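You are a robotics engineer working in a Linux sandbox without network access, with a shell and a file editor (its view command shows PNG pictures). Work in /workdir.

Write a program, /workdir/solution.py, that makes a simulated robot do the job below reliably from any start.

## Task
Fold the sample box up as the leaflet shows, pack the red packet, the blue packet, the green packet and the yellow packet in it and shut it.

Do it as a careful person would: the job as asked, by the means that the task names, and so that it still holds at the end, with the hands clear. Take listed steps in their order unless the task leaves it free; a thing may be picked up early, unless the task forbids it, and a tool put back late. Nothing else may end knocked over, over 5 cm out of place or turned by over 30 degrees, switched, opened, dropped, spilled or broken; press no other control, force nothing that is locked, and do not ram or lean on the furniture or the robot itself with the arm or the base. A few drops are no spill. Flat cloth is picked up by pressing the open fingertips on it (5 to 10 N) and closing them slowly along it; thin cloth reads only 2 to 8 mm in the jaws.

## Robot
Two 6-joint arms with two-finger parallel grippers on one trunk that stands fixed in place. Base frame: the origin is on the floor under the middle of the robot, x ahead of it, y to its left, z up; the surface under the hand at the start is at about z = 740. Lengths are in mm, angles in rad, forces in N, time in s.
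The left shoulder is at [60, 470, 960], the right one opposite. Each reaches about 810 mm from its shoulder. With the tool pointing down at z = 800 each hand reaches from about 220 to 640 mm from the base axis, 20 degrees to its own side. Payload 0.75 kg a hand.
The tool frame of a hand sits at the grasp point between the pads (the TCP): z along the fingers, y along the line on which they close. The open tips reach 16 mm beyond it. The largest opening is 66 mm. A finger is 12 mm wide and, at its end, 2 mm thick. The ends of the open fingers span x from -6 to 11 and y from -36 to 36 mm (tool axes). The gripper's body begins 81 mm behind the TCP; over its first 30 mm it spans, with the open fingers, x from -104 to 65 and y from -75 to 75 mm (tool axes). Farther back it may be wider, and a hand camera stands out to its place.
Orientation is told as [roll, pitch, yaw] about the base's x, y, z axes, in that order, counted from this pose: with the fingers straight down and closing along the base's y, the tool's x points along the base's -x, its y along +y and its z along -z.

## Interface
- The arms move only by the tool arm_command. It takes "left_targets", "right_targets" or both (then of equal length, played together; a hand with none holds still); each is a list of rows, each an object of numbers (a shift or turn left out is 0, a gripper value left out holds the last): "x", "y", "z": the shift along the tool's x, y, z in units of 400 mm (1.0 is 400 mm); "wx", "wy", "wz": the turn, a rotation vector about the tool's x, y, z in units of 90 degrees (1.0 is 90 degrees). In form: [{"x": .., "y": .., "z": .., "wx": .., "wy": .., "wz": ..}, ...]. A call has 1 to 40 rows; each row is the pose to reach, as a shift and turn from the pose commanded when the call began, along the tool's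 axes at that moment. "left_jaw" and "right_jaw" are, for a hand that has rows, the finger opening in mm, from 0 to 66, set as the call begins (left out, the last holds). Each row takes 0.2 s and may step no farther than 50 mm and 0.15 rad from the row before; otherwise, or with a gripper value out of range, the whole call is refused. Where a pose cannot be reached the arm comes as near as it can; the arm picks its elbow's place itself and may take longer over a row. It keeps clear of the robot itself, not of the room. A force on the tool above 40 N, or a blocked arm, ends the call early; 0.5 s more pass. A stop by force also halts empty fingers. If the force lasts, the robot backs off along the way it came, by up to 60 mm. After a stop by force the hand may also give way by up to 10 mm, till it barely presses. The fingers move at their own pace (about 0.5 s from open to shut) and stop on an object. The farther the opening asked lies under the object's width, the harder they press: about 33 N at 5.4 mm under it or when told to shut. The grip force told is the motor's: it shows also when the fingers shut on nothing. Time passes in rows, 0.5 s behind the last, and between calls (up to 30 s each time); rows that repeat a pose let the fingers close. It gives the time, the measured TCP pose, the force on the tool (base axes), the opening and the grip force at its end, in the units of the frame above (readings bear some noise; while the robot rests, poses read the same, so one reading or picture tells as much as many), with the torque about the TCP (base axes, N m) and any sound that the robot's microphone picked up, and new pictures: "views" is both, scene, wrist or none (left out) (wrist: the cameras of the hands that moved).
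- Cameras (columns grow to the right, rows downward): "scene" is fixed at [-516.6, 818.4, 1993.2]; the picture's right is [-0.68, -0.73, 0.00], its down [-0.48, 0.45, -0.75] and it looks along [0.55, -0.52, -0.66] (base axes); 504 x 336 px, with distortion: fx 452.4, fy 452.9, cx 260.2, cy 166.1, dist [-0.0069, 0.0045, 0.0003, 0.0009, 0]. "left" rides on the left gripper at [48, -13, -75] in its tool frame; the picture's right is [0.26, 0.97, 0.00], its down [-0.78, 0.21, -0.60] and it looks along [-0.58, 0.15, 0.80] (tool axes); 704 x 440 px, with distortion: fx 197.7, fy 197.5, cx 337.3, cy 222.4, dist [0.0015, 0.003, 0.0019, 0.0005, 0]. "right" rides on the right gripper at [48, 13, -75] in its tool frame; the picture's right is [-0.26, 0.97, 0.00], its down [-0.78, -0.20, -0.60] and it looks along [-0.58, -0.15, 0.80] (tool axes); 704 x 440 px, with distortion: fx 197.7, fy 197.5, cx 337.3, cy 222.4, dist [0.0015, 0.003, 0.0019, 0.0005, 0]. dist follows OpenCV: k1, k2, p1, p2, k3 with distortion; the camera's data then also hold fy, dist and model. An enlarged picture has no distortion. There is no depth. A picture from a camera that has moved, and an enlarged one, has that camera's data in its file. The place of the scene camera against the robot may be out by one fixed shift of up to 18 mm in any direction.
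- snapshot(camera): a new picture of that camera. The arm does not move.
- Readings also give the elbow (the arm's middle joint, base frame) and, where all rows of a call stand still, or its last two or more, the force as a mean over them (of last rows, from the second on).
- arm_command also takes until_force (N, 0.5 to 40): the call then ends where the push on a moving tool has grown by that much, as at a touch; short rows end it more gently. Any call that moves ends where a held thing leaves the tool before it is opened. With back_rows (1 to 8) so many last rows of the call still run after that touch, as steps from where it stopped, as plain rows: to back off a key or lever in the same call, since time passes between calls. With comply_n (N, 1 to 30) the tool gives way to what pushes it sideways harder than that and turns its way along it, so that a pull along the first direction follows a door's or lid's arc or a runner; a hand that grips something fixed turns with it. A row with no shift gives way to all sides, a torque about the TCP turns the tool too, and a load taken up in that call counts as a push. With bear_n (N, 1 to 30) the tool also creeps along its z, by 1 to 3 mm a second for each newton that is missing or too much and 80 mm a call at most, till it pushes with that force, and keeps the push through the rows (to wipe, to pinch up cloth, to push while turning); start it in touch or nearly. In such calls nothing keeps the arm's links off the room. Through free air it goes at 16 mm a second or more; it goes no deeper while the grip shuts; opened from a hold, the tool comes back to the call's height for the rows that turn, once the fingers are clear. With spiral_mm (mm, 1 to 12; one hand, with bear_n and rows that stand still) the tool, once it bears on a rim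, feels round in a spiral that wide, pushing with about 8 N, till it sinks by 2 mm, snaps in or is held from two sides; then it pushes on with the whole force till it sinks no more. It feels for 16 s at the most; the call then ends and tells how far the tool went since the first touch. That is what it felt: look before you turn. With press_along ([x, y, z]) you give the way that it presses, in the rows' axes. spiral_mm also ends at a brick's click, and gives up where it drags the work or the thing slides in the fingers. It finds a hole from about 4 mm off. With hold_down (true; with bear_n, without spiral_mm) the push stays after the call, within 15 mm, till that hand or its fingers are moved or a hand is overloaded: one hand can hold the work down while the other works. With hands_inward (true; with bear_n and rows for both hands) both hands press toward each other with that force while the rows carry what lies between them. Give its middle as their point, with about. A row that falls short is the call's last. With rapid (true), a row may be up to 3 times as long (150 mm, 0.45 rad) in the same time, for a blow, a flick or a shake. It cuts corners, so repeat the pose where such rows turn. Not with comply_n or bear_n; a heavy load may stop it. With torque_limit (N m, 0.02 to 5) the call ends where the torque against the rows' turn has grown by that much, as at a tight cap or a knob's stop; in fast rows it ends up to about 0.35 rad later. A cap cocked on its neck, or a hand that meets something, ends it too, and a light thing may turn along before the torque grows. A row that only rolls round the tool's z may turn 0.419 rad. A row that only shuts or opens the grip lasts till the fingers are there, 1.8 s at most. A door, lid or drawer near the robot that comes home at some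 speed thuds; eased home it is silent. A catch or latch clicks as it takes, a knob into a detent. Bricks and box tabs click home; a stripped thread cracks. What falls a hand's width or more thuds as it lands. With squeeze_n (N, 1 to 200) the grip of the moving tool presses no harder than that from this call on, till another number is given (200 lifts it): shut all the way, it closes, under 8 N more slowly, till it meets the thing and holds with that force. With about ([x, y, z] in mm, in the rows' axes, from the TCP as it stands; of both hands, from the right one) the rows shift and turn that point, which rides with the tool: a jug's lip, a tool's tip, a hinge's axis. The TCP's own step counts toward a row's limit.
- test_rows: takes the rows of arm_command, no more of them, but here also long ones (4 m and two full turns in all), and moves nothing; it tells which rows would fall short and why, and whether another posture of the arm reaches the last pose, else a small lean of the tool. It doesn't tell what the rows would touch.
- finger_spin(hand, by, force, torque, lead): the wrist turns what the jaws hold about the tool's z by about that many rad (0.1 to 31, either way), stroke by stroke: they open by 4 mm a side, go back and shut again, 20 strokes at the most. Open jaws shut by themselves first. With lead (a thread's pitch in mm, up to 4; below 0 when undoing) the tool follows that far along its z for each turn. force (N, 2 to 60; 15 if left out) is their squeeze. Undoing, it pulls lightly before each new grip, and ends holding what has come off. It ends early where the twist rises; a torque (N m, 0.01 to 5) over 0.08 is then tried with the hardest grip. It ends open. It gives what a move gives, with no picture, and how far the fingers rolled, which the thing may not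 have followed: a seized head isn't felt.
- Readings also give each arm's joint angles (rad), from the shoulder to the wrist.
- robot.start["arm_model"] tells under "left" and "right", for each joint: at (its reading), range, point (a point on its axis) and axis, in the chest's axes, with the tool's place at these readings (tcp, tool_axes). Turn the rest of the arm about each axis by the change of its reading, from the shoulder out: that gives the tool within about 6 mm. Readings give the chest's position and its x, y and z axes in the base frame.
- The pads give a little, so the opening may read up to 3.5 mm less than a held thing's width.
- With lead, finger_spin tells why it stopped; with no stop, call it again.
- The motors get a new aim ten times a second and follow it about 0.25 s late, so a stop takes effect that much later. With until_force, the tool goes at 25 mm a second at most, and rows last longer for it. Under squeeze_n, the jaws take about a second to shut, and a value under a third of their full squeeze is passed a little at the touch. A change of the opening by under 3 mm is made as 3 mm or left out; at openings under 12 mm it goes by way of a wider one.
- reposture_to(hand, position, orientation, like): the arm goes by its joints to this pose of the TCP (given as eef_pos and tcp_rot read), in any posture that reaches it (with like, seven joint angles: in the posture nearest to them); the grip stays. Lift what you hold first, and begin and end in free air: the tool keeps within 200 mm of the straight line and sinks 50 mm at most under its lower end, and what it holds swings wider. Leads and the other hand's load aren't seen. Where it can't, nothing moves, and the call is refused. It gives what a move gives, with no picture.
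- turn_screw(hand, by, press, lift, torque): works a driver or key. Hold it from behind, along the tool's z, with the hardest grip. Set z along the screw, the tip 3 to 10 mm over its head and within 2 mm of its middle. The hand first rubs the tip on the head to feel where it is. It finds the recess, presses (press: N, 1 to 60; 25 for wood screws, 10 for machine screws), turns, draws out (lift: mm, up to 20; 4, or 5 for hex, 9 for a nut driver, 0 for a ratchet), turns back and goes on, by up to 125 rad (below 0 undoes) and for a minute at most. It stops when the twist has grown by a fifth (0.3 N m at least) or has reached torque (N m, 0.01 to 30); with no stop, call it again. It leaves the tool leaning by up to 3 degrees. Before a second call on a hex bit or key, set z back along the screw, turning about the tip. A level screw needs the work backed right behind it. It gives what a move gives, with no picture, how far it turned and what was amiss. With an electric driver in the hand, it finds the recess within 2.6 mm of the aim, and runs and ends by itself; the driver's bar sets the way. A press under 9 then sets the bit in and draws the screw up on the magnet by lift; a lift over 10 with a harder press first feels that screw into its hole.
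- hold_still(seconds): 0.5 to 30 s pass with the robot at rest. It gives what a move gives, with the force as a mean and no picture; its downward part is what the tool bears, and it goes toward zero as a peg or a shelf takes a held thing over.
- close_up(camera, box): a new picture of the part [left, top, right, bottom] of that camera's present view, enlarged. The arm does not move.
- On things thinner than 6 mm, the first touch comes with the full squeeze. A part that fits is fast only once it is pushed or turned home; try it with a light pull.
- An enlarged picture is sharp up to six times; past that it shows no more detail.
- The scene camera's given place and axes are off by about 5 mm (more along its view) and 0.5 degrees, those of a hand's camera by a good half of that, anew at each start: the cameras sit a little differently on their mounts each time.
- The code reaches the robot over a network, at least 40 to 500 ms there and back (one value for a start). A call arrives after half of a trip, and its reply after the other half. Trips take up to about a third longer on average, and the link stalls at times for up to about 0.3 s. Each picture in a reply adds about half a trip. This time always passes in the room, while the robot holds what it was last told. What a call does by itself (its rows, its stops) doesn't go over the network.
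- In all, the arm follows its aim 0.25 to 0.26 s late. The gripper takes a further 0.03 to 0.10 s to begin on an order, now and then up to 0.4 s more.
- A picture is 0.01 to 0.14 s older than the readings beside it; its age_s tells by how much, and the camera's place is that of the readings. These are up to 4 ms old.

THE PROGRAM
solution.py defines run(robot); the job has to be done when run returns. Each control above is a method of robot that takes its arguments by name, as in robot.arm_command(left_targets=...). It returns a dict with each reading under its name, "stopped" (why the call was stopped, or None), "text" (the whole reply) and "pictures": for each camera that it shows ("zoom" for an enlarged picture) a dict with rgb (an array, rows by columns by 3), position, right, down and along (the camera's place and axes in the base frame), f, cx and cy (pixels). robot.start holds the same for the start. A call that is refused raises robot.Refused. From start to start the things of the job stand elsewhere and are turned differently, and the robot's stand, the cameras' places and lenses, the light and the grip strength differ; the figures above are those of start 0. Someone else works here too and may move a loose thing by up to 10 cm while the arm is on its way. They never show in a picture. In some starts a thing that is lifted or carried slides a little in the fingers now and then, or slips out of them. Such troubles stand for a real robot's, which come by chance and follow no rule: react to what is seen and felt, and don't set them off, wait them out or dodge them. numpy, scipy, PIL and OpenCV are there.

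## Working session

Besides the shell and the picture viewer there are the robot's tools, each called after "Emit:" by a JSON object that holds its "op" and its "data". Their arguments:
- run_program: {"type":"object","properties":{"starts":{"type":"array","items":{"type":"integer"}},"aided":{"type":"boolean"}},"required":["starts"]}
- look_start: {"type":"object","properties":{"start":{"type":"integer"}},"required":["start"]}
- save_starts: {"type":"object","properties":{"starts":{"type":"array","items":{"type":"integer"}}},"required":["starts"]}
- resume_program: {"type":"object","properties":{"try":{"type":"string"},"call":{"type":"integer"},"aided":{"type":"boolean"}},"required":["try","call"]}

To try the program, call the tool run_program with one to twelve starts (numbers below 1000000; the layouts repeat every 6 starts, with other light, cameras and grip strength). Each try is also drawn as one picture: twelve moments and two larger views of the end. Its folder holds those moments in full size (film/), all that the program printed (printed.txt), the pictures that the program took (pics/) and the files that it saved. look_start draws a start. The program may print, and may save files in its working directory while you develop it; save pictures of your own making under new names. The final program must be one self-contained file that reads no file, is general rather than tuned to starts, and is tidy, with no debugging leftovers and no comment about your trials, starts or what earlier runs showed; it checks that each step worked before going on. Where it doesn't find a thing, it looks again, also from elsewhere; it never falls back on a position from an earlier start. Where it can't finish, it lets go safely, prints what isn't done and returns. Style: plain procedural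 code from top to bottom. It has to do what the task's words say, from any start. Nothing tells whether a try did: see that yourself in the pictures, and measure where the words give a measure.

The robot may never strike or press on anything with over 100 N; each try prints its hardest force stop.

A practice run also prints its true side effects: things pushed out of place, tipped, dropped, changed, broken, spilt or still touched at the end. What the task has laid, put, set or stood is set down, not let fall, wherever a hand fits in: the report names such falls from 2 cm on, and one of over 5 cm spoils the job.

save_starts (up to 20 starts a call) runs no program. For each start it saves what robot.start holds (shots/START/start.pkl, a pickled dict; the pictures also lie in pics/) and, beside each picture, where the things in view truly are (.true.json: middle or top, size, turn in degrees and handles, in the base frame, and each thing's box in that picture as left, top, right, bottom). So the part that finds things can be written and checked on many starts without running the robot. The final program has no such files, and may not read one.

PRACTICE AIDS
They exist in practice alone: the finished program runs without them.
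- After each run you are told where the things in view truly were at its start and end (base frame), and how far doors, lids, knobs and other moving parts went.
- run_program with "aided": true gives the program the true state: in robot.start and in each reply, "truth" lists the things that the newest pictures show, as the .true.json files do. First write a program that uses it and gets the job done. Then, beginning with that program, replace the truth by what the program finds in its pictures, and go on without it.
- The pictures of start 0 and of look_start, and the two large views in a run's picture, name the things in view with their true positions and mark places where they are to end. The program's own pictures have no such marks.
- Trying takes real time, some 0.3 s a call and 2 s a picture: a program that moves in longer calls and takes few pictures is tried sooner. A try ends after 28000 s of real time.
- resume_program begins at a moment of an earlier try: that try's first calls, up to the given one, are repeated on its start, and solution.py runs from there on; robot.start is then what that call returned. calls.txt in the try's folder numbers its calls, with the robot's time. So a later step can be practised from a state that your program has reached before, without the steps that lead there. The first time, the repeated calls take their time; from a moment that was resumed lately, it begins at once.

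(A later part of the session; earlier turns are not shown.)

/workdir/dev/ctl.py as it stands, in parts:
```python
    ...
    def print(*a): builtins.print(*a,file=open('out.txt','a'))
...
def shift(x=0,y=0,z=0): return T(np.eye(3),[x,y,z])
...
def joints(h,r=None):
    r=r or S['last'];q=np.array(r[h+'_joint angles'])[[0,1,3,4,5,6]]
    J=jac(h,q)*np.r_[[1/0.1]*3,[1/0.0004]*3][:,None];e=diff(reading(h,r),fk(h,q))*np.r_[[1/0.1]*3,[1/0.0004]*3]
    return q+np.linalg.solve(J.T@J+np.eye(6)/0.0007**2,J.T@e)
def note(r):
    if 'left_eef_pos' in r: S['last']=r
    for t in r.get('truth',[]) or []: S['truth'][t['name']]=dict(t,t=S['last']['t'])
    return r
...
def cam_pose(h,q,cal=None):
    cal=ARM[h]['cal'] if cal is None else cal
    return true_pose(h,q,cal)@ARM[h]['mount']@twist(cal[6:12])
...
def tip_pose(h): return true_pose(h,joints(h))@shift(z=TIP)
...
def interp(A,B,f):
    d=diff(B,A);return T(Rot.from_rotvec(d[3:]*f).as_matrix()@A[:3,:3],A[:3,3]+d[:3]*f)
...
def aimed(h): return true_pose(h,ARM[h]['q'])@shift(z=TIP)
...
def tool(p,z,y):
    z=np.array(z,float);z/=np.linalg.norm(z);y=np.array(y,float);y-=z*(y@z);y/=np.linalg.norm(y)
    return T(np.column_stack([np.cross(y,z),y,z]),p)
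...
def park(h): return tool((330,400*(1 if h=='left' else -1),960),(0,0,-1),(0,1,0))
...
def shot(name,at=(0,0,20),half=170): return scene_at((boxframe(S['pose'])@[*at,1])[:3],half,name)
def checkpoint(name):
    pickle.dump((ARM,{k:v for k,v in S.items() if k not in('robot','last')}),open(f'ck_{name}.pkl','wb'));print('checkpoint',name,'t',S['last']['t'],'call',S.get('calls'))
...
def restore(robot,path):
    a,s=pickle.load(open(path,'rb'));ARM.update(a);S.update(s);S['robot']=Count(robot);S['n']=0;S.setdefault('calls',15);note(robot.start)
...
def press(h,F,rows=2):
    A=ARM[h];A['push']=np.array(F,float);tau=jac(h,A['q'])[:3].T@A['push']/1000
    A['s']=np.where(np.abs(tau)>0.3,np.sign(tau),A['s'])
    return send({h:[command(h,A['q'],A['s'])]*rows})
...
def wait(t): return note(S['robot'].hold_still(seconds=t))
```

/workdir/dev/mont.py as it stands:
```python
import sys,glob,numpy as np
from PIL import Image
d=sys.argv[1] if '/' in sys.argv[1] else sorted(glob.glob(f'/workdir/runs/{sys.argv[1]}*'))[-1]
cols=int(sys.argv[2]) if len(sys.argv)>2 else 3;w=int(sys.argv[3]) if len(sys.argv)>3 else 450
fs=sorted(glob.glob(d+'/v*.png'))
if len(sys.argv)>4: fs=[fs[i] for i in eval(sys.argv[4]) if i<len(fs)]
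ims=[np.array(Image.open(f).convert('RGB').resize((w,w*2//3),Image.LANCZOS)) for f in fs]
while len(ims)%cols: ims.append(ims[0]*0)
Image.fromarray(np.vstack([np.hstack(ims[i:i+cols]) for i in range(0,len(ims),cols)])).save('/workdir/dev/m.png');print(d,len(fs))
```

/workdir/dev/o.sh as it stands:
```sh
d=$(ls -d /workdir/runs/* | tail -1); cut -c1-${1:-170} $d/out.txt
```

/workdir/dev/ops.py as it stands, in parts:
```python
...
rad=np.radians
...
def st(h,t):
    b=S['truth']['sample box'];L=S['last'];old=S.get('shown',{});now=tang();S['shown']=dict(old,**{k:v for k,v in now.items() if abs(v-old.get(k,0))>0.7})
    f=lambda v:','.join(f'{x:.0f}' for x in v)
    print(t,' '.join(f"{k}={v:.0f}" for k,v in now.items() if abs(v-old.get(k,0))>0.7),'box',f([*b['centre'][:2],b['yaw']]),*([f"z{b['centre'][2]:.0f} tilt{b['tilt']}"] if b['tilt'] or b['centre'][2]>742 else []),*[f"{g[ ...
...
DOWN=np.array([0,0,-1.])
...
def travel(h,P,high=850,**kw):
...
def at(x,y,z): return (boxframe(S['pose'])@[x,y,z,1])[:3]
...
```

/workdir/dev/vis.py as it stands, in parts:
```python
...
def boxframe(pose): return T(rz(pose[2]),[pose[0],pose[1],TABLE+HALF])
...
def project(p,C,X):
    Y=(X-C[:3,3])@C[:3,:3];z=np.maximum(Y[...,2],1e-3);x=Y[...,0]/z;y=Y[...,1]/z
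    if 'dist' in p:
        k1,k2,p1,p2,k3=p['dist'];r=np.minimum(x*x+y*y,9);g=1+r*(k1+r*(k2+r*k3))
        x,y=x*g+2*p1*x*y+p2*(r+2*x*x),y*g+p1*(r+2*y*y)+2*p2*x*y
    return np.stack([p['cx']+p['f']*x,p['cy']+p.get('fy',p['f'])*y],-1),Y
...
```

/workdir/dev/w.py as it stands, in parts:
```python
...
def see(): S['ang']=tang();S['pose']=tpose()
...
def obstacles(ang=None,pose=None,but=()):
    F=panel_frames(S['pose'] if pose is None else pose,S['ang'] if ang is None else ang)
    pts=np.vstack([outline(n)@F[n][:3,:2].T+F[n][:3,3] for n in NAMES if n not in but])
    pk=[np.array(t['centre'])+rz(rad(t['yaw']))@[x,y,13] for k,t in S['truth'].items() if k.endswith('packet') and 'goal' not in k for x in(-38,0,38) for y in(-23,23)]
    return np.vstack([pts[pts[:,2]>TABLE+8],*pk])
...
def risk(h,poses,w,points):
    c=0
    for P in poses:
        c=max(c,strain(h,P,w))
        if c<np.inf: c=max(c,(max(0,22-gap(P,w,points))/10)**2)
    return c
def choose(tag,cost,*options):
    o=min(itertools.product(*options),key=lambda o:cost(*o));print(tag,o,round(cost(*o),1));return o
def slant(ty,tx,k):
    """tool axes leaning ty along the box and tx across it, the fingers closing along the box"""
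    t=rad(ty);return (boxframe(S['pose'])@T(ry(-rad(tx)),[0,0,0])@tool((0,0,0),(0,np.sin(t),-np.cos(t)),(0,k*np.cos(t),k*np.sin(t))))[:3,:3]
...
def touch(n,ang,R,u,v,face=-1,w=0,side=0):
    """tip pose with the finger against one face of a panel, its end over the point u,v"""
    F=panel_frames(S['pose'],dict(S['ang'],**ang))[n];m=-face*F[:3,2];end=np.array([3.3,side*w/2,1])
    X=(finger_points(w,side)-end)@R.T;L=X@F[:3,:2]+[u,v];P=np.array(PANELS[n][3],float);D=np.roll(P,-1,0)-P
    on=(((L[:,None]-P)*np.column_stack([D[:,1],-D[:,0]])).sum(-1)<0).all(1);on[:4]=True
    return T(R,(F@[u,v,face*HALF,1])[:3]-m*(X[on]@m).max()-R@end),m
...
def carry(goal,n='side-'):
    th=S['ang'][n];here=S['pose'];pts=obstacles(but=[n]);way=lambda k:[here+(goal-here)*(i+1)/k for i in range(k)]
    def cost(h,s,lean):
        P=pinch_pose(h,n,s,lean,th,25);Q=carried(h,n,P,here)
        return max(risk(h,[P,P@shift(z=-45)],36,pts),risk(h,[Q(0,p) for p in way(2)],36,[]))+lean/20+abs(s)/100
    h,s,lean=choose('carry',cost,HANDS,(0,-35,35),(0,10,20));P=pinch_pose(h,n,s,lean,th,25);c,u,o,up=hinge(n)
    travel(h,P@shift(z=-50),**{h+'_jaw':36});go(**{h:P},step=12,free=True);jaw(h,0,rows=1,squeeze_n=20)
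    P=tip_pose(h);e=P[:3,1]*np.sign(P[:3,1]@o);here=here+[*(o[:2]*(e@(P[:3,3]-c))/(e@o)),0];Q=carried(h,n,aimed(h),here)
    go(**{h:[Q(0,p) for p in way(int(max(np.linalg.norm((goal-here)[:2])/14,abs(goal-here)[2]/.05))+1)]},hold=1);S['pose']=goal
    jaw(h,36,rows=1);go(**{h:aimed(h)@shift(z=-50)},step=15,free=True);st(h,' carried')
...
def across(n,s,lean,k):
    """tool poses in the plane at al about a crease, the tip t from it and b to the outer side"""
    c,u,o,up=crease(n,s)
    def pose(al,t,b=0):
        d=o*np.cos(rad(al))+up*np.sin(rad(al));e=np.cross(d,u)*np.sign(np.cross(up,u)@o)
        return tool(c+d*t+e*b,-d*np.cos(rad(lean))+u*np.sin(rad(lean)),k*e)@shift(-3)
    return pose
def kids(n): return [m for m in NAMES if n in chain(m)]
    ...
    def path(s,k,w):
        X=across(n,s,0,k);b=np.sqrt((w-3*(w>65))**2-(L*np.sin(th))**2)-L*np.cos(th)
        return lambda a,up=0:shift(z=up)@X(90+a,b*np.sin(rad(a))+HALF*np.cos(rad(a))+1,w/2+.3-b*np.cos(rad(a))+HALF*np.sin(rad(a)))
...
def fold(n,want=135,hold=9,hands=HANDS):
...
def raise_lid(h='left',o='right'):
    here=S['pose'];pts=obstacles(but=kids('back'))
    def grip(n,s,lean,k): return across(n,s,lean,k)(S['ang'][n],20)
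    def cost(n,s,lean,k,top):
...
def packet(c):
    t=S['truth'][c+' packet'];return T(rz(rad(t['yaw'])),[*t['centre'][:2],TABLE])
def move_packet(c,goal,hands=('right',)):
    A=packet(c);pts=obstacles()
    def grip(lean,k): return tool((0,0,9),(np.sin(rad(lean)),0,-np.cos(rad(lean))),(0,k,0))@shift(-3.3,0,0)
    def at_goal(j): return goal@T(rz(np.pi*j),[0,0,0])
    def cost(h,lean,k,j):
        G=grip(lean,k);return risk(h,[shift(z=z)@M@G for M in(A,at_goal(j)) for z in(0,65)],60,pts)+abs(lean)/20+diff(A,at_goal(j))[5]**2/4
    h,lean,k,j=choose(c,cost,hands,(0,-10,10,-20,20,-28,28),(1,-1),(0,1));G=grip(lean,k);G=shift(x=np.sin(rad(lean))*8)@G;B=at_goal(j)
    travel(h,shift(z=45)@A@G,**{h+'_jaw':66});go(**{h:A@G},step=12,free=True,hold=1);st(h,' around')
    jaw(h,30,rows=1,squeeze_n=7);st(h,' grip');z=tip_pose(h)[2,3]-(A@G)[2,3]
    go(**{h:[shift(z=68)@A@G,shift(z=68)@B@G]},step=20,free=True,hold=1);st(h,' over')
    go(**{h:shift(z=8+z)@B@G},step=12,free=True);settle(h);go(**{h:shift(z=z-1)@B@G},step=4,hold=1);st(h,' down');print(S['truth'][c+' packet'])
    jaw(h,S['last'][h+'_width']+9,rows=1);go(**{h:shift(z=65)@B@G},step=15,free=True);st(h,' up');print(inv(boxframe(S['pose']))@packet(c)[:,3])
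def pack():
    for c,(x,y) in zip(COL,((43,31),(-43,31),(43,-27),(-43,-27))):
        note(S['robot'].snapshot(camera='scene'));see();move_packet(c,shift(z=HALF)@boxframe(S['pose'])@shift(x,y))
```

View /workdir/dev/m.png

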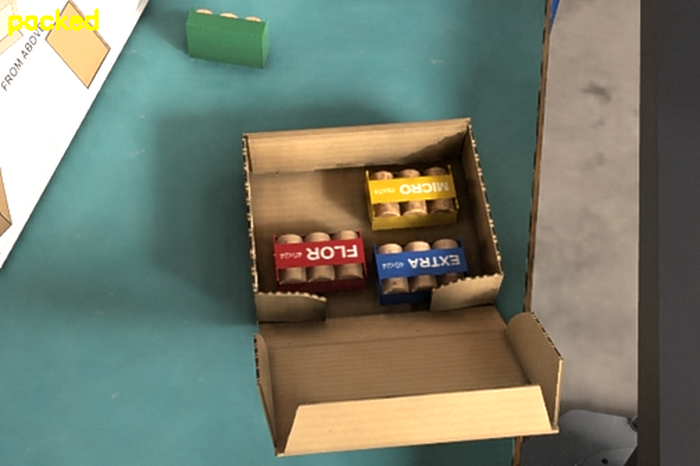

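```bash
cd /workdir; grep -n "" runs/050_start2/calls.txt | sed -n '416,426p' | cut -c1-110; python3 - <<'EOF'
import re
s=open('/workdir/dev/w.py').read()
s=s.replace("travel(h,shift(z=45)@A@G,**{h+'_jaw':66});go(**{h:A@G}","""travel(h,shift(z=45)@A@G,**{h+'_jaw':66});p=keep(h);print(' now',S['truth'][c+' packet']['centre'],A[:3,3]);A=packet(c)
    im=cv2.resize(p['rgb'],None,fx=2,fy=2);u=project(p,cam_pose(h,joints(h)),np.array([(A@[x,y,z,1])[:3] for x in(-38,38) for y in(-23.5,23.5) for z in(0,26)]))[0]
    for a in u: cv2.circle(im,tuple(int(x) for x in (a+.5)*2),3,(255,0,255),-1)
    S['n']+=1;Image.fromarray(im[100:700,250:1150]).save(f"v{S['n']:03d}.png")
    go(**{h:shift(z=45)@A@G},free=True);go(**{h:A@G}""")
s+='''
def keep(cam):
    """development: a picture stored with the true state"""
    p=note(S['robot'].snapshot(camera=cam))['pictures'][cam];S['kept']=S.get('kept',0)+1
    pickle.dump(dict(cam=cam,p=p,C=cam_pose(cam,joints(cam)) if cam in HANDS else None,truth=S['truth'],t=S['last']['t'],hands={h:(tip_pose(h),S['last'][h+'_width']) for h in HANDS}),open(f"k{S['calls']:04d}.pkl",'wb'));return p
'''
open('/workdir/dev/w.py','w').write(s)
EOF
```

```text
416:416 1041.2 s arm_command
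417:417 1042.1 s arm_command
418:418 1043.9 s arm_command
419:419 1044.1 s snapshot
420:420 1048.8 s arm_command
421:421 1050.6 s arm_command
422:422 1053.6 s arm_command
423:423 1057.7 s arm_command
424:424 1059.7 s arm_command
425:425 1061.0 s arm_command
426:426 1062.1 s arm_command
```

Emit:
{"op": "resume_program", "data": {"try": "runs/049_start2", "call": 389, "aided": true}}

```text
start 2: the program ran to its end; ended at 1111 s after 67 calls; force stops 0; side effects: none; picture: runs/051_start2/film.png
truly, at the start (base frame, mm): sample box middle [459.0, 32.0, 741.0], turned 0.0 degrees; red packet middle [394.0, -263.0, 753.0], turned 4.0 degrees; sample box inside top [459.0, 34.0, 743.0], turned 0.0 degrees; blue packet middle [415.0, -341.0, 753.0], turned -5.0 degrees; green packet middle [582.0, -241.0, 753.0], turned 7.0 degrees; yellow packet middle [524.0, -324.0, 753.0], turned 4.0 degrees; sample box left side middle [333.0, 32.0, 741.0], turned to 0.0 degrees (shut 90.0, open 0.0); sample box left front ear middle [333.0, -76.0, 741.0], turned to -0.0 degrees (shut 90.0, open 0.0); sample box left back ear middle [333.0, 138.0, 741.0], turned to 0.0 degrees (shut 90.0, open 0.0); sample box front wall middle [460.0, -75.0, 741.0], turned to -0.0 degrees (shut 90.0, open 0.0); sample box wall top middle [460.0, -103.0, 741.0], turned to -0.0 degrees (shut 90.0, open 0.0); sample box back wall middle [459.0, 139.0, 741.0], turned to -0.0 degrees (shut 90.0, open 0.0); sample box inner wall middle [460.0, -131.0, 741.0], turned to -0.0 degrees (shut 90.0, open 0.0); sample box right side middle [586.0, 32.0, 741.0], turned to 0.0 degrees (shut 90.0, open 0.0); sample box left lid wing middle [343.0, 243.0, 741.0], turned to 0.0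 degrees (shut 90.0, open 0.0); sample box right front ear middle [586.0, -75.0, 741.0], turned to -0.0 degrees (shut 90.0, open 0.0)
truly, at the end (base frame, mm): sample box middle [412.0, -28.0, 741.0], turned 15.0 degrees; red packet middle [446.0, 24.0, 756.0], turned 9.0 degrees; sample box inside top [411.0, -26.0, 743.0], turned 15.0 degrees; blue packet middle [365.0, -4.0, 756.0], turned 14.0 degrees; green packet middle [460.0, -41.0, 756.0], turned 15.0 degrees; yellow packet middle [376.0, -66.0, 756.0], turned 15.0 degrees; sample box lid flap middle [352.0, 203.0, 878.0], turned to 78.6 degrees (shut 90.0, open 0.0); sample box lid middle [365.0, 151.0, 815.0], turned to -1.1 degrees (shut 90.0, open 0.0); sample box right lid wing middle [465.0, 168.0, 833.0], turned to 78.3 degrees (shut 90.0, open 0.0); sample box left lid wing middle [270.0, 117.0, 833.0], turned to 78.4 degrees (shut 90.0, open 0.0); sample box left front ear middle [362.0, -122.0, 767.0], turned to 89.6 degrees (shut 90.0, open 0.0); sample box wall top middle [432.0, -104.0, 792.0], turned to 80.4 degrees (shut 90.0, open 0.0); sample box front wall middle [432.0, -107.0, 767.0], turned to 89.5 degrees (shut 90.0, open 0.0); sample box inner wall middle [431.0, -100.0, 768.0], turned to 98.7 degrees (shut 90.0, open 0.0); sample box back wall middle [386.0, 71.0, 756.0], turned to 36.3 degrees (shut 90.0, open 0.0); sample box left side middle [313.0, -53.0, 767.0], turned to 89.7 degrees (shut 90.0, open 0.0)
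truly, parts that move: sample box left side turns from 90 (shut) to 0 (open) degrees: 0 at the start, 0 to 89.7 on the way, 89.7 at the end; sample box left front ear turns from 90 (shut) to 0 (open) degrees: -0 at the start, -0 to 89.6 on the way, 89.6 at the end; sample box left back ear turns from 90 (shut) to 0 (open) degrees: 0 at the start, 0 to 85.7 on the way, 85.5 at the end; sample box front wall turns from 90 (shut) to 0 (open) degrees: -0 at the start, -0 to 89.5 on the way, 89.5 at the end; sample box wall top turns from 90 (shut) to 0 (open) degrees: -0 at the start, -0 to 80.4 on the way, 80.4 at the end; sample box back wall turns from 90 (shut) to 0 (open) degrees: -0 at the start, -0 to 38.4 on the way, 36.3 at the end; sample box inner wall turns from 90 (shut) to 0 (open) degrees: -0 at the start, -0 to 98.7 on the way, 98.7 at the end; sample box right side turns from 90 (shut) to 0 (open) degrees: 0 at the start, 0 to 88.7 on the way, 88.7 at the end
```

```bash
cd /workdir; sh dev/o.sh 130 | grep -v name; python3 dev/mont.py $(ls -d runs/*|tail -1) 3 450
```

```text
carry ('right', 0, 0) 0.2
 carried  box 411,-22,15 r: e 2,-1,-2 F -0,-0,-3 w36/0 t988
red ('right', 20, 1, 0) 1.7
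 now [394.0, -263.0, 753.0] [ 394. -263.  740.]
 around  box 411,-22,15 r: e -1,-2,0 F 0,1,1 w66/0 t1000
 grip  box 411,-22,15 r: e -1,-2,-1 F 2,1,3 w46/6 t1002
 over  box 411,-22,15 r: e -0,-1,3 F -6,-9,1 w46/6 t1007
 down  box 411,-22,15 r: e 2,2,1 F -5,-9,3 w46/6 t1014
 up  box 411,-22,15 r: e -1,0,-4 F -0,-0,-2 w55/0 t1017
[45.2 33.4 -1.5  1. ]
blue ('right', 0, -1, 0) 0.2
 now [415.0, -341.0, 753.0] [ 415. -341.  740.]
 around  box 411,-22,15 r: e -0,-1,-1 F 0,-0,2 w66/0 t1033
 grip  box 411,-22,15 r: e -1,-1,-3 F 1,1,2 w46/5 t1035
 over  box 411,-22,15 r: e -2,1,1 F -4,-8,-0 w46/6 t1041
 down  box 411,-22,15 r: e 3,3,6 F -2,-3,1 w46/5 t1048
 up  box 411,-22,15 r: e 0,1,1 F -0,-1,-2 w55/0 t1051
[-39.7  33.4  -1.5   1. ]
green ('right', 10, -1, 0) 0.9
 now [571.0, -187.0, 753.0] [ 582. -241.  740.]
 around  box 411,-22,15 r: e -2,3,-1 F -1,0,2 w66/0 t1059
 grip  box 411,-22,15 r: e -2,2,-2 F 3,2,3 w46/6 t1062
 over  box 411,-22,15 r: e 1,-1,0 F -6,-6,-1 w46/6 t1066
 down  box 411,-22,15 r: e -2,-1,1 F -1,-0,6 w46/6 t1072
 up back=37 box 412,-25,15 r: e -4,1,-5 F 0,-1,-3 w55/0 t1075
[ 43.2 -28.1  -1.5   1. ]
yellow ('right', 0, 1, 0) 0.1
 now [524.0, -324.0, 753.0] [ 524. -324.  740.]
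 around  box 412,-25,15 r: e 1,-0,-0 F 1,1,2 w66/0 t1089
 grip  box 412,-25,15 r: e -0,-1,-2 F -3,-1,3 w46/6 t1092
 over  box 412,-25,15 r: e -1,1,2 F -4,-6,0 w46/6 t1096
 down  box 412,-25,15 r: e 1,-1,1 F 0,-1,2 w46/6 t1104
 up  box 412,-28,15 r: e 0,-0,-0 F -1,-1,-2 w55/0 t1106
[-45.4 -30.3  -1.5   1. ]
checkpoint packed t 1110.2 call 456
runs/051_start2 5
```

```bash
cd /workdir; cat >> dev/w.py <<'EOF'
def shut(h='left',o='right',x=-10):
    pts=obstacles(but=kids('back'));b0=S['ang']['back']
    def lid(a,ty,tx,k): return touch('lid',dict(back=min(a,90),lid=max(a-90,0)),slant(ty,tx,k),x,np.interp(a,[50,110],[262,245]))
    O=choose('lid',lambda *O:risk(h,[lid(a,*O)[0] for a in(b0-12,65,90,135,180)],0,pts)+abs(O[0]+45)/20+abs(O[1])/20,(-35,-45,-52),(0,10,20),(1,-1))
    def horn(tx,k,w=16): return T(slant(45,tx,k),at(x,-71.5,49.5))@shift(-3.3,-k*w/2,-1)
    tx,k=choose('horn',lambda tx,k:risk(o,[horn(tx,k)],16,[])+abs(tx)/10,(0,5,10),(1,-1));H=horn(tx,k)
    travel(o,shift(z=10)@H@shift(z=-30),**{o+'_jaw':28});go(**{o:shift(z=2)@H},step=8,free=True);jaw(o,16,rows=1);go(**{o:H});press(o,15*DOWN);st(o,' horn')
    travel(h,lid(b0-12,*O)[0],high=950,**{h+'_jaw':0})
    for A in(np.linspace(b0,90,8),(100,110,120),(125,130),(135,140),(145,150),(155,160),(164,168,172)):
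        go(**{h:[lid(a,*O)[0] for a in A]},push={h:[lid(a,*O)[1]*np.interp(a,[90,100,155,165],[1.8,3,3,7]) for a in A]},step=14,hold=1);st('both',f' {A[-1]}')
        if A[-1] in(120,140,160,172): shot(A[-1],(0,0,50),150)
    go(**{o:H},push={o:0*DOWN});go(**{o:H@shift(z=-40)},step=10,free=True);st('both',' horn out')
    go(**{h:[lid(a,*O)[0] for a in(176,180)]},push={h:[8*DOWN,15*DOWN]},hold=3);st(h,' home');wait(10)
    go(**{h:aimed(h)},push={h:0*DOWN});go(**{h:shift(z=70)@aimed(h)},step=8,free=True);st(h,' off');travel(h,park(h));travel(o,park(o));wait(10);st(h,' end');shot('end',(0,0,50),150)
EOF
cat > solution.py <<'EOF'
import sys; sys.path.insert(0,'/workdir/dev')
from w import *
def run(robot):
    restore(robot,'/workdir/runs/051_start2/ck_packed.pkl');see()
    shut()
EOF
```

```text
(no output)
```

Emit:
{"op": "resume_program", "data": {"try": "runs/051_start2", "call": 456, "aided": true}}

```text
start 2: the program crashed; ended at 1147 s after 19 calls; force stops 1, the hardest at 40 N; side effects: sample box front is still touched; sample box lid is still touched; cork pack yellow is still touched; sample box flap is still touched; picture: runs/052_start2/film.png
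truly, at the start (base frame, mm): sample box middle [459.0, 32.0, 741.0], turned 0.0 degrees; red packet middle [394.0, -263.0, 753.0], turned 4.0 degrees; sample box inside top [459.0, 34.0, 743.0], turned 0.0 degrees; blue packet middle [415.0, -341.0, 753.0], turned -5.0 degrees; green packet middle [582.0, -241.0, 753.0], turned 7.0 degrees; yellow packet middle [524.0, -324.0, 753.0], turned 4.0 degrees; sample box left side middle [333.0, 32.0, 741.0], turned to 0.0 degrees (shut 90.0, open 0.0); sample box left front ear middle [333.0, -76.0, 741.0], turned to -0.0 degrees (shut 90.0, open 0.0); sample box left back ear middle [333.0, 138.0, 741.0], turned to 0.0 degrees (shut 90.0, open 0.0); sample box front wall middle [460.0, -75.0, 741.0], turned to -0.0 degrees (shut 90.0, open 0.0); sample box wall top middle [460.0, -103.0, 741.0], turned to -0.0 degrees (shut 90.0, open 0.0); sample box back wall middle [459.0, 139.0, 741.0], turned to -0.0 degrees (shut 90.0, open 0.0); sample box inner wall middle [460.0, -131.0, 741.0], turned to -0.0 degrees (shut 90.0, open 0.0); sample box right side middle [586.0, 32.0, 741.0], turned to 0.0 degrees (shut 90.0, open 0.0); sample box left lid wing middle [343.0, 243.0, 741.0], turned to 0.0 degrees (shut 90.0, open 0.0); sample box right front ear middle [586.0, -75.0, 741.0], turned to -0.0 degrees (shut 90.0, open 0.0)
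truly, at the end (base frame, mm): sample box middle [415.0, -42.0, 780.0], turned 16.0 degrees; red packet middle [460.0, -35.0, 793.0], turned 11.0 degrees; sample box inside top [414.0, -42.0, 782.0], turned 16.0 degrees; blue packet middle [378.0, -58.0, 793.0], turned 16.0 degrees; green packet middle [470.0, -79.0, 769.0], turned 16.0 degrees; yellow packet middle [385.0, -99.0, 771.0], turned 16.0 degrees; sample box wall top middle [440.0, -132.0, 787.0], turned to 81.1 degrees (shut 90.0, open 0.0); sample box inner wall middle [436.0, -118.0, 768.0], turned to 98.0 degrees (shut 90.0, open 0.0); sample box front wall middle [437.0, -123.0, 763.0], turned to 89.5 degrees (shut 90.0, open 0.0); sample box lid middle [421.0, -65.0, 889.0], turned to 40.6 degrees (shut 90.0, open 0.0); sample box lid flap middle [439.0, -128.0, 896.0], turned to 127.7 degrees (shut 90.0, open 0.0); sample box right front ear middle [507.0, -101.0, 766.0], turned to 89.9 degrees (shut 90.0, open 0.0); sample box left lid wing middle [325.0, -102.0, 873.0], turned to 74.7 degrees (shut 90.0, open 0.0); sample box back wall middle [398.0, 15.0, 840.0], turned to 90.6 degrees (shut 90.0, open 0.0); sample box right lid wing middle [521.0, -47.0, 873.0], turned to 75.9 degrees (shut 90.0, open 0.0); sample box left side middle [319.0, -81.0, 802.0], turned to 88.6 degrees (shut 90.0, open 0.0)
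truly, parts that move: sample box left side turns from 90 (shut) to 0 (open) degrees: 0 at the start, 0 to 89.7 on the way, 88.6 at the end; sample box left front ear turns from 90 (shut) to 0 (open) degrees: -0 at the start, -0 to 89.6 on the way, 89.6 at the end; sample box left back ear turns from 90 (shut) to 0 (open) degrees: 0 at the start, 0 to 102.9 on the way, 102.9 at the end; sample box front wall turns from 90 (shut) to 0 (open) degrees: -0 at the start, -0 to 89.5 on the way, 89.5 at the end; sample box wall top turns from 90 (shut) to 0 (open) degrees: -0 at the start, -0 to 81.1 on the way, 81.1 at the end; sample box back wall turns from 90 (shut) to 0 (open) degrees: -0 at the start, -0 to 91 on the way, 90.6 at the end; sample box inner wall turns from 90 (shut) to 0 (open) degrees: -0 at the start, -0 to 98.7 on the way, 98 at the end; sample box right side turns from 90 (shut) to 0 (open) degrees: 0 at the start, 0 to 88.7 on the way, 88.7 at the end
Traceback (most recent call last):
  File "solution.py", line 5, in run
    shut()
    ~~~~^^
  File "/workdir/dev/w.py", line 247, in shut
    go(**{h:[lid(a,*O)[0] for a in A]},push={h:[lid(a,*O)[1]*np.interp(a,[90,100,155,165],[1.8,3,3,7]) for a in A]},step=14,hold=1);st('both',f' {A[-1]}')
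    ~~^^^^^^^^^^^^^^^^^^^^^^^^^^^^^^^^^^^^^^^^^^^^^^^^^^^^^^^^^^^^^^^^^^^^^^^^^^^^^^^^^^^^^^^^^^^^^^^^^^^^^^^^^^^^^^^^^^^^^^^^^^^^^
  File "/workdir/dev/ctl.py", line 111, in go
    if r['stopped']: raise RuntimeError(r['stopped'])
                     ^^^^^^^^^^^^^^^^^^^^^^^^^^^^^^^^
RuntimeError: stopped in row 4 (left hand): the force on the tool passed its limit at 40 N (the readings are from after the stop); the commanded pose is now the measured one
```

```bash
cd /workdir; sh dev/o.sh 200; python3 dev/mont.py $(ls -d runs/*|tail -1) 3 480
```

```text
lid (-45, 0, 1) 0.7
horn (0, 1) 0.0
 horn  box 412,-28,15 r: e -1,1,-4 F 5,2,14 w18/8 t1122
 90.0 lid=6 box 412,-28,15 l: e -1,-2,1 F -3,5,-0 w0/14 r: e -1,0,-4 F 3,2,15 w18/9 t1132
 120 inner=98 back=90 lid=23 box 412,-29,15 z754 tilt9 l: e -1,-3,2 F -4,6,1 w0/15 r: e 0,-4,-6 F 2,-1,14 w18/6 t1134
 130 lid=35 box 412,-29,15 z754 tilt9 l: e -2,-2,1 F -4,6,1 w0/15 r: e 0,-5,-6 F 2,0,14 w18/7 t1136
 140 bear-=91 lid=41 box 412,-31,15 z761 tilt14 l: e -1,-7,15 F -6,9,11 w0/14 r: e 1,-7,-10 F 3,0,10 w17/5 t1137
 150 bear-=97 tuck=101 wing-=75 wing+=77 box 413,-35,15 z771 tilt21 l: e 2,-15,39 F -8,11,21 w0/14 r: e 1,-11,-15 F 4,-1,6 w16/3 t1139
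STOP stopped in row 1 (right hand): the held thing left the tool; the commanded pose is now the measured one []
 160 bear-=102 tuck=117 wing+=76 box 414,-37,15 z775 tilt25 l: e 2,-16,59 F -10,13,32 w0/14 r: e -0,-12,-18 F 5,-0,-3 w15/0 t1143
STOP stopped in row 4 (left hand): the force on the tool passed its limit at 40 N (the readings are from after the stop); the commanded pose is now the measured one []
runs/052_start2 3
```

View /workdir/dev/m.png

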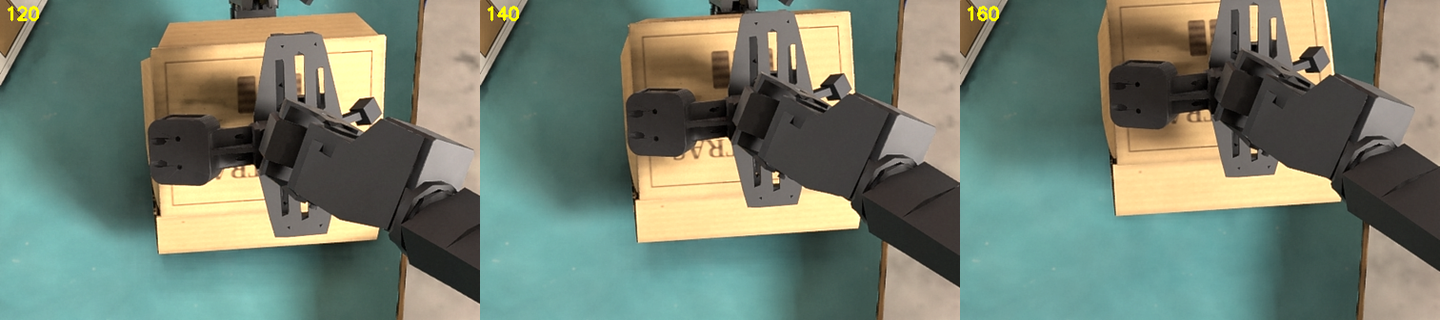

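```bash
cd /workdir; cat > solution.py <<'EOF'
import sys; sys.path.insert(0,'/workdir/dev')
from w import *
def run(robot):
    restore(robot,'/workdir/runs/048_start2/ck_wings.pkl');see()
    for n,want,hold in(('wing-',135,30),('wing+',148,10),('wing-',148,30),('tuck',148,30)):
        fold(n,want,hold);note(S['robot'].snapshot(camera='scene'));see();print(S['ang'][n])
    travel('left',park('left'));checkpoint('wings2')
EOF
```

```text
(no output)
```

Emit:
{"op": "resume_program", "data": {"try": "runs/048_start2", "call": 364, "aided": true}}

```text
start 2: the program ran to its end; ended at 1095 s after 42 calls; force stops 0; side effects: none; picture: runs/053_start2/film.png
truly, at the start (base frame, mm): sample box middle [459.0, 32.0, 741.0], turned 0.0 degrees; red packet middle [394.0, -263.0, 753.0], turned 4.0 degrees; sample box inside top [459.0, 34.0, 743.0], turned 0.0 degrees; blue packet middle [415.0, -341.0, 753.0], turned -5.0 degrees; green packet middle [582.0, -241.0, 753.0], turned 7.0 degrees; yellow packet middle [524.0, -324.0, 753.0], turned 4.0 degrees; sample box left side middle [333.0, 32.0, 741.0], turned to 0.0 degrees (shut 90.0, open 0.0); sample box left front ear middle [333.0, -76.0, 741.0], turned to -0.0 degrees (shut 90.0, open 0.0); sample box left back ear middle [333.0, 138.0, 741.0], turned to 0.0 degrees (shut 90.0, open 0.0); sample box front wall middle [460.0, -75.0, 741.0], turned to -0.0 degrees (shut 90.0, open 0.0); sample box wall top middle [460.0, -103.0, 741.0], turned to -0.0 degrees (shut 90.0, open 0.0); sample box back wall middle [459.0, 139.0, 741.0], turned to -0.0 degrees (shut 90.0, open 0.0); sample box inner wall middle [460.0, -131.0, 741.0], turned to -0.0 degrees (shut 90.0, open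 0.0); sample box right side middle [586.0, 32.0, 741.0], turned to 0.0 degrees (shut 90.0, open 0.0); sample box left lid wing middle [343.0, 243.0, 741.0], turned to 0.0 degrees (shut 90.0, open 0.0); sample box right front ear middle [586.0, -75.0, 741.0], turned to -0.0 degrees (shut 90.0, open 0.0)
truly, at the end (base frame, mm): sample box middle [474.0, -10.0, 742.0], turned 16.0 degrees; red packet middle [394.0, -263.0, 753.0], turned 4.0 degrees; sample box inside top [474.0, -8.0, 743.0], turned 16.0 degrees; blue packet middle [415.0, -341.0, 753.0], turned -5.0 degrees; green packet middle [582.0, -241.0, 753.0], turned 7.0 degrees; yellow packet middle [524.0, -324.0, 753.0], turned 4.0 degrees; sample box lid flap middle [393.0, 265.0, 762.0], turned to 85.6 degrees (shut 90.0, open 0.0); sample box left lid wing middle [320.0, 165.0, 761.0], turned to 84.9 degrees (shut 90.0, open 0.0); sample box lid middle [415.0, 190.0, 741.0], turned to 0.0 degrees (shut 90.0, open 0.0); sample box right lid wing middle [509.0, 221.0, 761.0], turned to 85.3 degrees (shut 90.0, open 0.0); sample box back wall middle [444.0, 93.0, 742.0], turned to -0.0 degrees (shut 90.0, open 0.0); sample box wall top middle [496.0, -85.0, 792.0], turned to 80.4 degrees (shut 90.0, open 0.0); sample box left back ear middle [381.0, 48.0, 766.0], turned to 83.2 degrees (shut 90.0, open 0.0); sample box front wall middle [497.0, -88.0, 767.0], turned to 89.5 degrees (shut 90.0, open 0.0); sample box inner wall middle [495.0, -81.0, 768.0], turned to 98.7 degrees (shut 90.0, open 0.0); sample box right back ear middle [522.0, 90.0, 767.0], turned to 82.0 degrees (shut 90.0, open 0.0)
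truly, parts that move: sample box left side turns from 90 (shut) to 0 (open) degrees: 0 at the start, 0 to 91.4 on the way, 91.4 at the end; sample box left front ear turns from 90 (shut) to 0 (open) degrees: -0 at the start, -0 to -0 on the way, -0 at the end; sample box left back ear turns from 90 (shut) to 0 (open) degrees: 0 at the start, 0 to 83.3 on the way, 83.2 at the end; sample box front wall turns from 90 (shut) to 0 (open) degrees: -0 at the start, -0 to 89.5 on the way, 89.5 at the end; sample box wall top turns from 90 (shut) to 0 (open) degrees: -0 at the start, -0 to 80.4 on the way, 80.4 at the end; sample box back wall turns from 90 (shut) to 0 (open) degrees: -0 at the start, -0.1 to -0 on the way, -0 at the end; sample box inner wall turns from 90 (shut) to 0 (open) degrees: -0 at the start, -0 to 98.7 on the way, 98.7 at the end; sample box right side turns from 90 (shut) to 0 (open) degrees: 0 at the start, 0 to 88.7 on the way, 88.7 at the end
```

```bash
cd /workdir; sh dev/o.sh 130
```

```text
fold ('left', 198, 0, -1, 0) 0.0
 around  box 479,1,18 l: e -2,-1,1 F -1,0,2 w31/0 t909
 grip  box 479,1,18 l: e -0,-1,0 F 0,-2,4 w2/24 t910
 held 135 wing-=134 box 481,-1,18 l: e 2,-1,-0 F -1,-0,3 w2/24 t944
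bent 85.7 wing-=86 box 479,2,18 l: e -0,-0,1 F 3,-4,-2 w2/24 t947
 away wing-=80 box 479,2,18 l: e 1,-1,1 F -0,0,-3 w28/0 t951
79.9
fold ('left', 198, 0, 1, 0) 2.6
 around  box 479,2,18 l: e 3,-2,2 F 1,-1,2 w31/0 t958
 grip  box 478,2,18 l: e 1,-2,-0 F -5,3,2 w2/24 t960
 held 148 wing+=143 box 481,-2,18 z747 tilt3 l: e 3,-6,11 F -2,4,22 w2/24 t974
bent 93.76 wing+=94 box 477,2,17 l: e 1,-2,1 F -6,4,3 w2/24 t977
 away wing+=85 box 477,2,17 l: e 1,-2,1 F -0,0,-2 w28/0 t980
85.4
fold ('left', 198, 12, 1, 10) 2.4
 around  box 477,2,17 l: e -0,-1,-1 F 1,0,2 w35/0 t996
 grip wing-=89 box 472,1,17 l: e -0,-1,-2 F 2,1,3 w2/24 t998
 held 148 wing-=142 box 477,-6,17 z746 tilt3 l: e 6,-6,10 F -4,2,12 w2/24 t1032
bent 93.76 wing-=93 box 472,-3,17 l: e 1,-2,1 F 4,-3,0 w2/24 t1035
 away wing-=85 box 472,-3,17 l: e 1,-1,2 F 0,1,-3 w28/0 t1038
85.0
fold ('left', 0, 12, 1, 0) 2.0
 around  box 472,-3,17 l: e 2,-2,0 F -3,1,1 w31/0 t1049
 grip  box 474,-8,17 l: e 4,-4,-0 F -1,1,2 w2/24 t1050
 held 148 lid=3 tuck=143 box 478,-12,17 l: e 4,-3,7 F -3,4,10 w2/24 t1084
bent 93.76 lid=-0 tuck=93 box 474,-9,16 l: e 1,-1,0 F 4,-3,0 w2/24 t1088
 away tuck=86 box 474,-10,16 l: e 1,-2,2 F 0,0,-3 w28/0 t1091
85.6
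checkpoint wings2 t 1095.2 call 406
```

```bash
cd /workdir; python3 - <<'EOF'
s=open('/workdir/dev/w.py').read()
a=s.index("    im=cv2.resize(p['rgb'],None,fx=2");b=s.index("    go(**{h:shift(z=45)@A@G},free=True)")
s=s[:a]+s[b:]
s=s.replace("press(o,15*DOWN);st(o,' horn')","press(o,25*DOWN+5*boxframe(S['pose'])[:3,1]);st(o,' horn')")
s=s.replace("th=S['ang'][n];here=S['pose'];pts=obstacles(but=[n]);way","th=min(S['ang'][n],87.5);here=S['pose'];pts=obstacles(but=[n]);way")
s=s.replace("return across(n,s,lean,k)(S['ang'][n],20)","return across(n,s,lean,k)(S['ang'][n]+4,20)")
s=s.replace("((43,31),(-43,31),(43,-27),(-43,-27))","((43,33),(-43,33),(43,-24),(-43,-24))").replace("tool((0,0,9)","tool((0,0,12)").replace("S['last'][h+'_width']+9,rows=1);go(**{h:shift(z=65)","S['last'][h+'_width']+7,rows=1);go(**{h:shift(z=65)").replace(";print(S['truth'][c+' packet'])","")
open('/workdir/dev/w.py','w').write(s)
EOF
cat > solution.py <<'EOF'
import sys; sys.path.insert(0,'/workdir/dev')
from w import *
def run(robot):
    restore(robot,'/workdir/runs/053_start2/ck_wings2.pkl');see()
    carry(np.array([415,-15,rad(15)]));see();travel('right',park('right'))
    raise_lid();see();pack();keep('scene');see();print(S['ang']);checkpoint('packed')
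    shut()
EOF
```

```text
(no output)
```

Emit:
{"op": "resume_program", "data": {"try": "runs/053_start2", "call": 406, "aided": true}}

```text
start 2: the program ran to its end; ended at 1350 s after 109 calls; force stops 0; side effects: none; picture: runs/054_start2/film.png
truly, at the start (base frame, mm): sample box middle [459.0, 32.0, 741.0], turned 0.0 degrees; red packet middle [394.0, -263.0, 753.0], turned 4.0 degrees; sample box inside top [459.0, 34.0, 743.0], turned 0.0 degrees; blue packet middle [415.0, -341.0, 753.0], turned -5.0 degrees; green packet middle [582.0, -241.0, 753.0], turned 7.0 degrees; yellow packet middle [524.0, -324.0, 753.0], turned 4.0 degrees; sample box left side middle [333.0, 32.0, 741.0], turned to 0.0 degrees (shut 90.0, open 0.0); sample box left front ear middle [333.0, -76.0, 741.0], turned to -0.0 degrees (shut 90.0, open 0.0); sample box left back ear middle [333.0, 138.0, 741.0], turned to 0.0 degrees (shut 90.0, open 0.0); sample box front wall middle [460.0, -75.0, 741.0], turned to -0.0 degrees (shut 90.0, open 0.0); sample box wall top middle [460.0, -103.0, 741.0], turned to -0.0 degrees (shut 90.0, open 0.0); sample box back wall middle [459.0, 139.0, 741.0], turned to -0.0 degrees (shut 90.0, open 0.0); sample box inner wall middle [460.0, -131.0, 741.0], turned to -0.0 degrees (shut 90.0, open 0.0); sample box right side middle [586.0, 32.0, 741.0], turned to 0.0 degrees (shut 90.0, open 0.0); sample box left lid wing middle [343.0, 243.0, 741.0], turned to 0.0 degrees (shut 90.0, open 0.0); sample box right front ear middle [586.0, -75.0, 741.0], turned to -0.0 degrees (shut 90.0, open 0.0)
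truly, at the end (base frame, mm): sample box middle [433.0, -35.0, 741.0], turned 15.0 degrees; red packet middle [478.0, -20.0, 756.0], turned 14.0 degrees; sample box inside top [432.0, -33.0, 743.0], turned 15.0 degrees; blue packet middle [382.0, -36.0, 756.0], turned 25.0 degrees; green packet middle [490.0, -70.0, 756.0], turned 15.0 degrees; yellow packet middle [394.0, -91.0, 756.0], turned 22.0 degrees; sample box lid flap middle [360.0, 239.0, 768.0], turned to 93.3 degrees (shut 90.0, open 0.0); sample box right lid wing middle [474.0, 195.0, 765.0], turned to 85.1 degrees (shut 90.0, open 0.0); sample box lid middle [379.0, 167.0, 746.0], turned to -2.5 degrees (shut 90.0, open 0.0); sample box left lid wing middle [283.0, 144.0, 765.0], turned to 84.8 degrees (shut 90.0, open 0.0); sample box left front ear middle [383.0, -129.0, 767.0], turned to 89.6 degrees (shut 90.0, open 0.0); sample box wall top middle [453.0, -111.0, 792.0], turned to 84.1 degrees (shut 90.0, open 0.0); sample box front wall middle [454.0, -114.0, 767.0], turned to 89.4 degrees (shut 90.0, open 0.0); sample box inner wall middle [452.0, -107.0, 768.0], turned to 95.1 degrees (shut 90.0, open 0.0); sample box left side middle [334.0, -61.0, 767.0], turned to 89.0 degrees (shut 90.0, open 0.0); sample box back wall middle [406.0, 68.0, 743.0], turned to 3.5 degrees (shut 90.0, open 0.0)
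truly, parts that move: sample box left side turns from 90 (shut) to 0 (open) degrees: 0 at the start, 0 to 91.4 on the way, 89 at the end; sample box left front ear turns from 90 (shut) to 0 (open) degrees: -0 at the start, -0 to 89.6 on the way, 89.6 at the end; sample box left back ear turns from 90 (shut) to 0 (open) degrees: 0 at the start, 0 to 83.7 on the way, 83.4 at the end; sample box front wall turns from 90 (shut) to 0 (open) degrees: -0 at the start, -0 to 89.5 on the way, 89.4 at the end; sample box wall top turns from 90 (shut) to 0 (open) degrees: -0 at the start, -0 to 84.1 on the way, 84.1 at the end; sample box back wall turns from 90 (shut) to 0 (open) degrees: -0 at the start, -0.1 to 50.9 on the way, 3.5 at the end; sample box inner wall turns from 90 (shut) to 0 (open) degrees: -0 at the start, -0 to 98.7 on the way, 95.1 at the end; sample box right side turns from 90 (shut) to 0 (open) degrees: 0 at the start, 0 to 88.9 on the way, 88.9 at the end
```

```bash
cd /workdir; sh dev/o.sh 200 | grep -v -E "^ (around|grip|over|down|up|now)"; python3 dev/mont.py $(ls -d runs/*|tail -1) 3 480
```

```text
carry ('right', 0, 0) 0.0
 carried side-=89 box 417,-16,15 r: e 5,-1,-3 F 0,0,-3 w36/0 t1108
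raise ('wing+', 222, 40, -1, 55) 3.1
hold ((0, -20), 10, 0, 1) 1.3
 hold  box 417,-16,15 r: e -2,1,-1 F 4,3,26 w0/14 t1124
 raised bear+=86 back=50 lid=6 box 417,-16,15 l: e 0,1,-4 F -8,7,-6 w2/22 r: e -2,1,-1 F 2,3,23 w0/14 t1137
 held  box 417,-16,15 l: e 0,0,-3 F -5,6,-4 w2/22 r: e -2,1,-1 F 2,2,23 w0/15 t1146
 back bear+=82 back=29 lid=1 wing+=90 box 417,-16,15 l: e 1,-2,1 F 7,-5,-3 w2/22 r: e -2,1,-1 F 2,1,24 w0/14 t1148
 away back=20 lid=-1 wing+=85 box 417,-16,15 l: e 1,-2,1 F -1,-0,-3 w36/0 t1152
 let go  box 417,-17,15 r: e -3,1,-5 F 0,-0,-2 w0/14 t1161
red ('right', 20, -1, 0) 1.9
[47.4 33.9 -1.5  1. ]
blue ('right', 0, -1, 0) 0.5
[-42.6  34.2  -1.5   1. ]
green ('right', 10, -1, 0) 1.0
[ 46.4 -23.8  -1.5   1. ]
yellow ('right', 0, 1, 0) 0.0
[-41.4 -23.1  -1.5   1. ]
{'side-': 89.0, 'side+': 88.6, 'fear-': 89.6, 'fear+': 89.6, 'bear-': 83.6, 'bear+': 82.4, 'front': 89.5, 'top': 80.4, 'inner': 98.7, 'back': 19.7, 'lid': -0.7, 'tuck': 85.6, 'wing-': 84.9, 'wing+': 8
checkpoint packed t 1269.5 call 484
lid (-45, 0, 1) 0.6
horn (0, 1) 0.0
 horn top=82 inner=98 box 416,-12,15 r: e -4,4,-7 F 6,-1,16 w21/7 t1280
 90.0 top=84 inner=95 back=4 lid=-3 tuck=170 box 399,2,13 z759 tilt13 l: e -9,2,-20 F -4,3,0 w0/14 r: e -27,15,-16 F 2,2,13 w21/5 t1293
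 120  box 399,2,13 z759 tilt13 l: e -13,2,-24 F -3,5,-0 w0/14 r: e -27,15,-16 F 1,3,13 w21/5 t1295
STOP stopped in row 3 (right hand): the held thing left the tool; the commanded pose is now the measured one []
 130 back=6 box 400,-7,14 z780 tilt28 l: e -4,-5,4 F -1,-0,-4 w0/14 r: e -29,9,-27 F 3,3,2 w15/1 t1300
 140  box 400,-7,14 z780 tilt28 l: e -2,-4,4 F -4,4,1 w0/14 r: e -29,9,-27 F 3,2,2 w15/1 t1302
 150 lid=-2 box 400,-7,14 z780 tilt28 l: e -1,-2,5 F -3,4,2 w0/14 r: e -29,9,-27 F 2,2,2 w15/1 t1304
 160  box 400,-7,14 z780 tilt28 l: e -2,-1,1 F -3,5,2 w0/14 r: e -29,9,-27 F 2,3,1 w15/1 t1305
 172  box 400,-7,14 z778 tilt27 l: e -3,1,-3 F -2,5,3 w0/14 r: e -29,9,-26 F 2,2,2 w16/2 t1307
STOP stopped in row 4 (right hand): the held thing left the tool; the commanded pose is now the measured one []
 horn out back=4 box 433,-35,15 l: e -2,-4,1 F 1,-1,-0 w0/14 r: e 3,0,7 F 0,-0,1 w17/0 t1313
 home  box 433,-35,15 l: e -5,-0,-6 F 2,-0,2 w0/14 t1315
 off  box 433,-35,15 l: e -2,-6,14 F -1,-1,-2 w0/14 t1329
 end tuck=93 box 433,-35,15 l: e -3,3,1 F 1,-1,-0 w0/14 t1350
runs/054_start2 5
```

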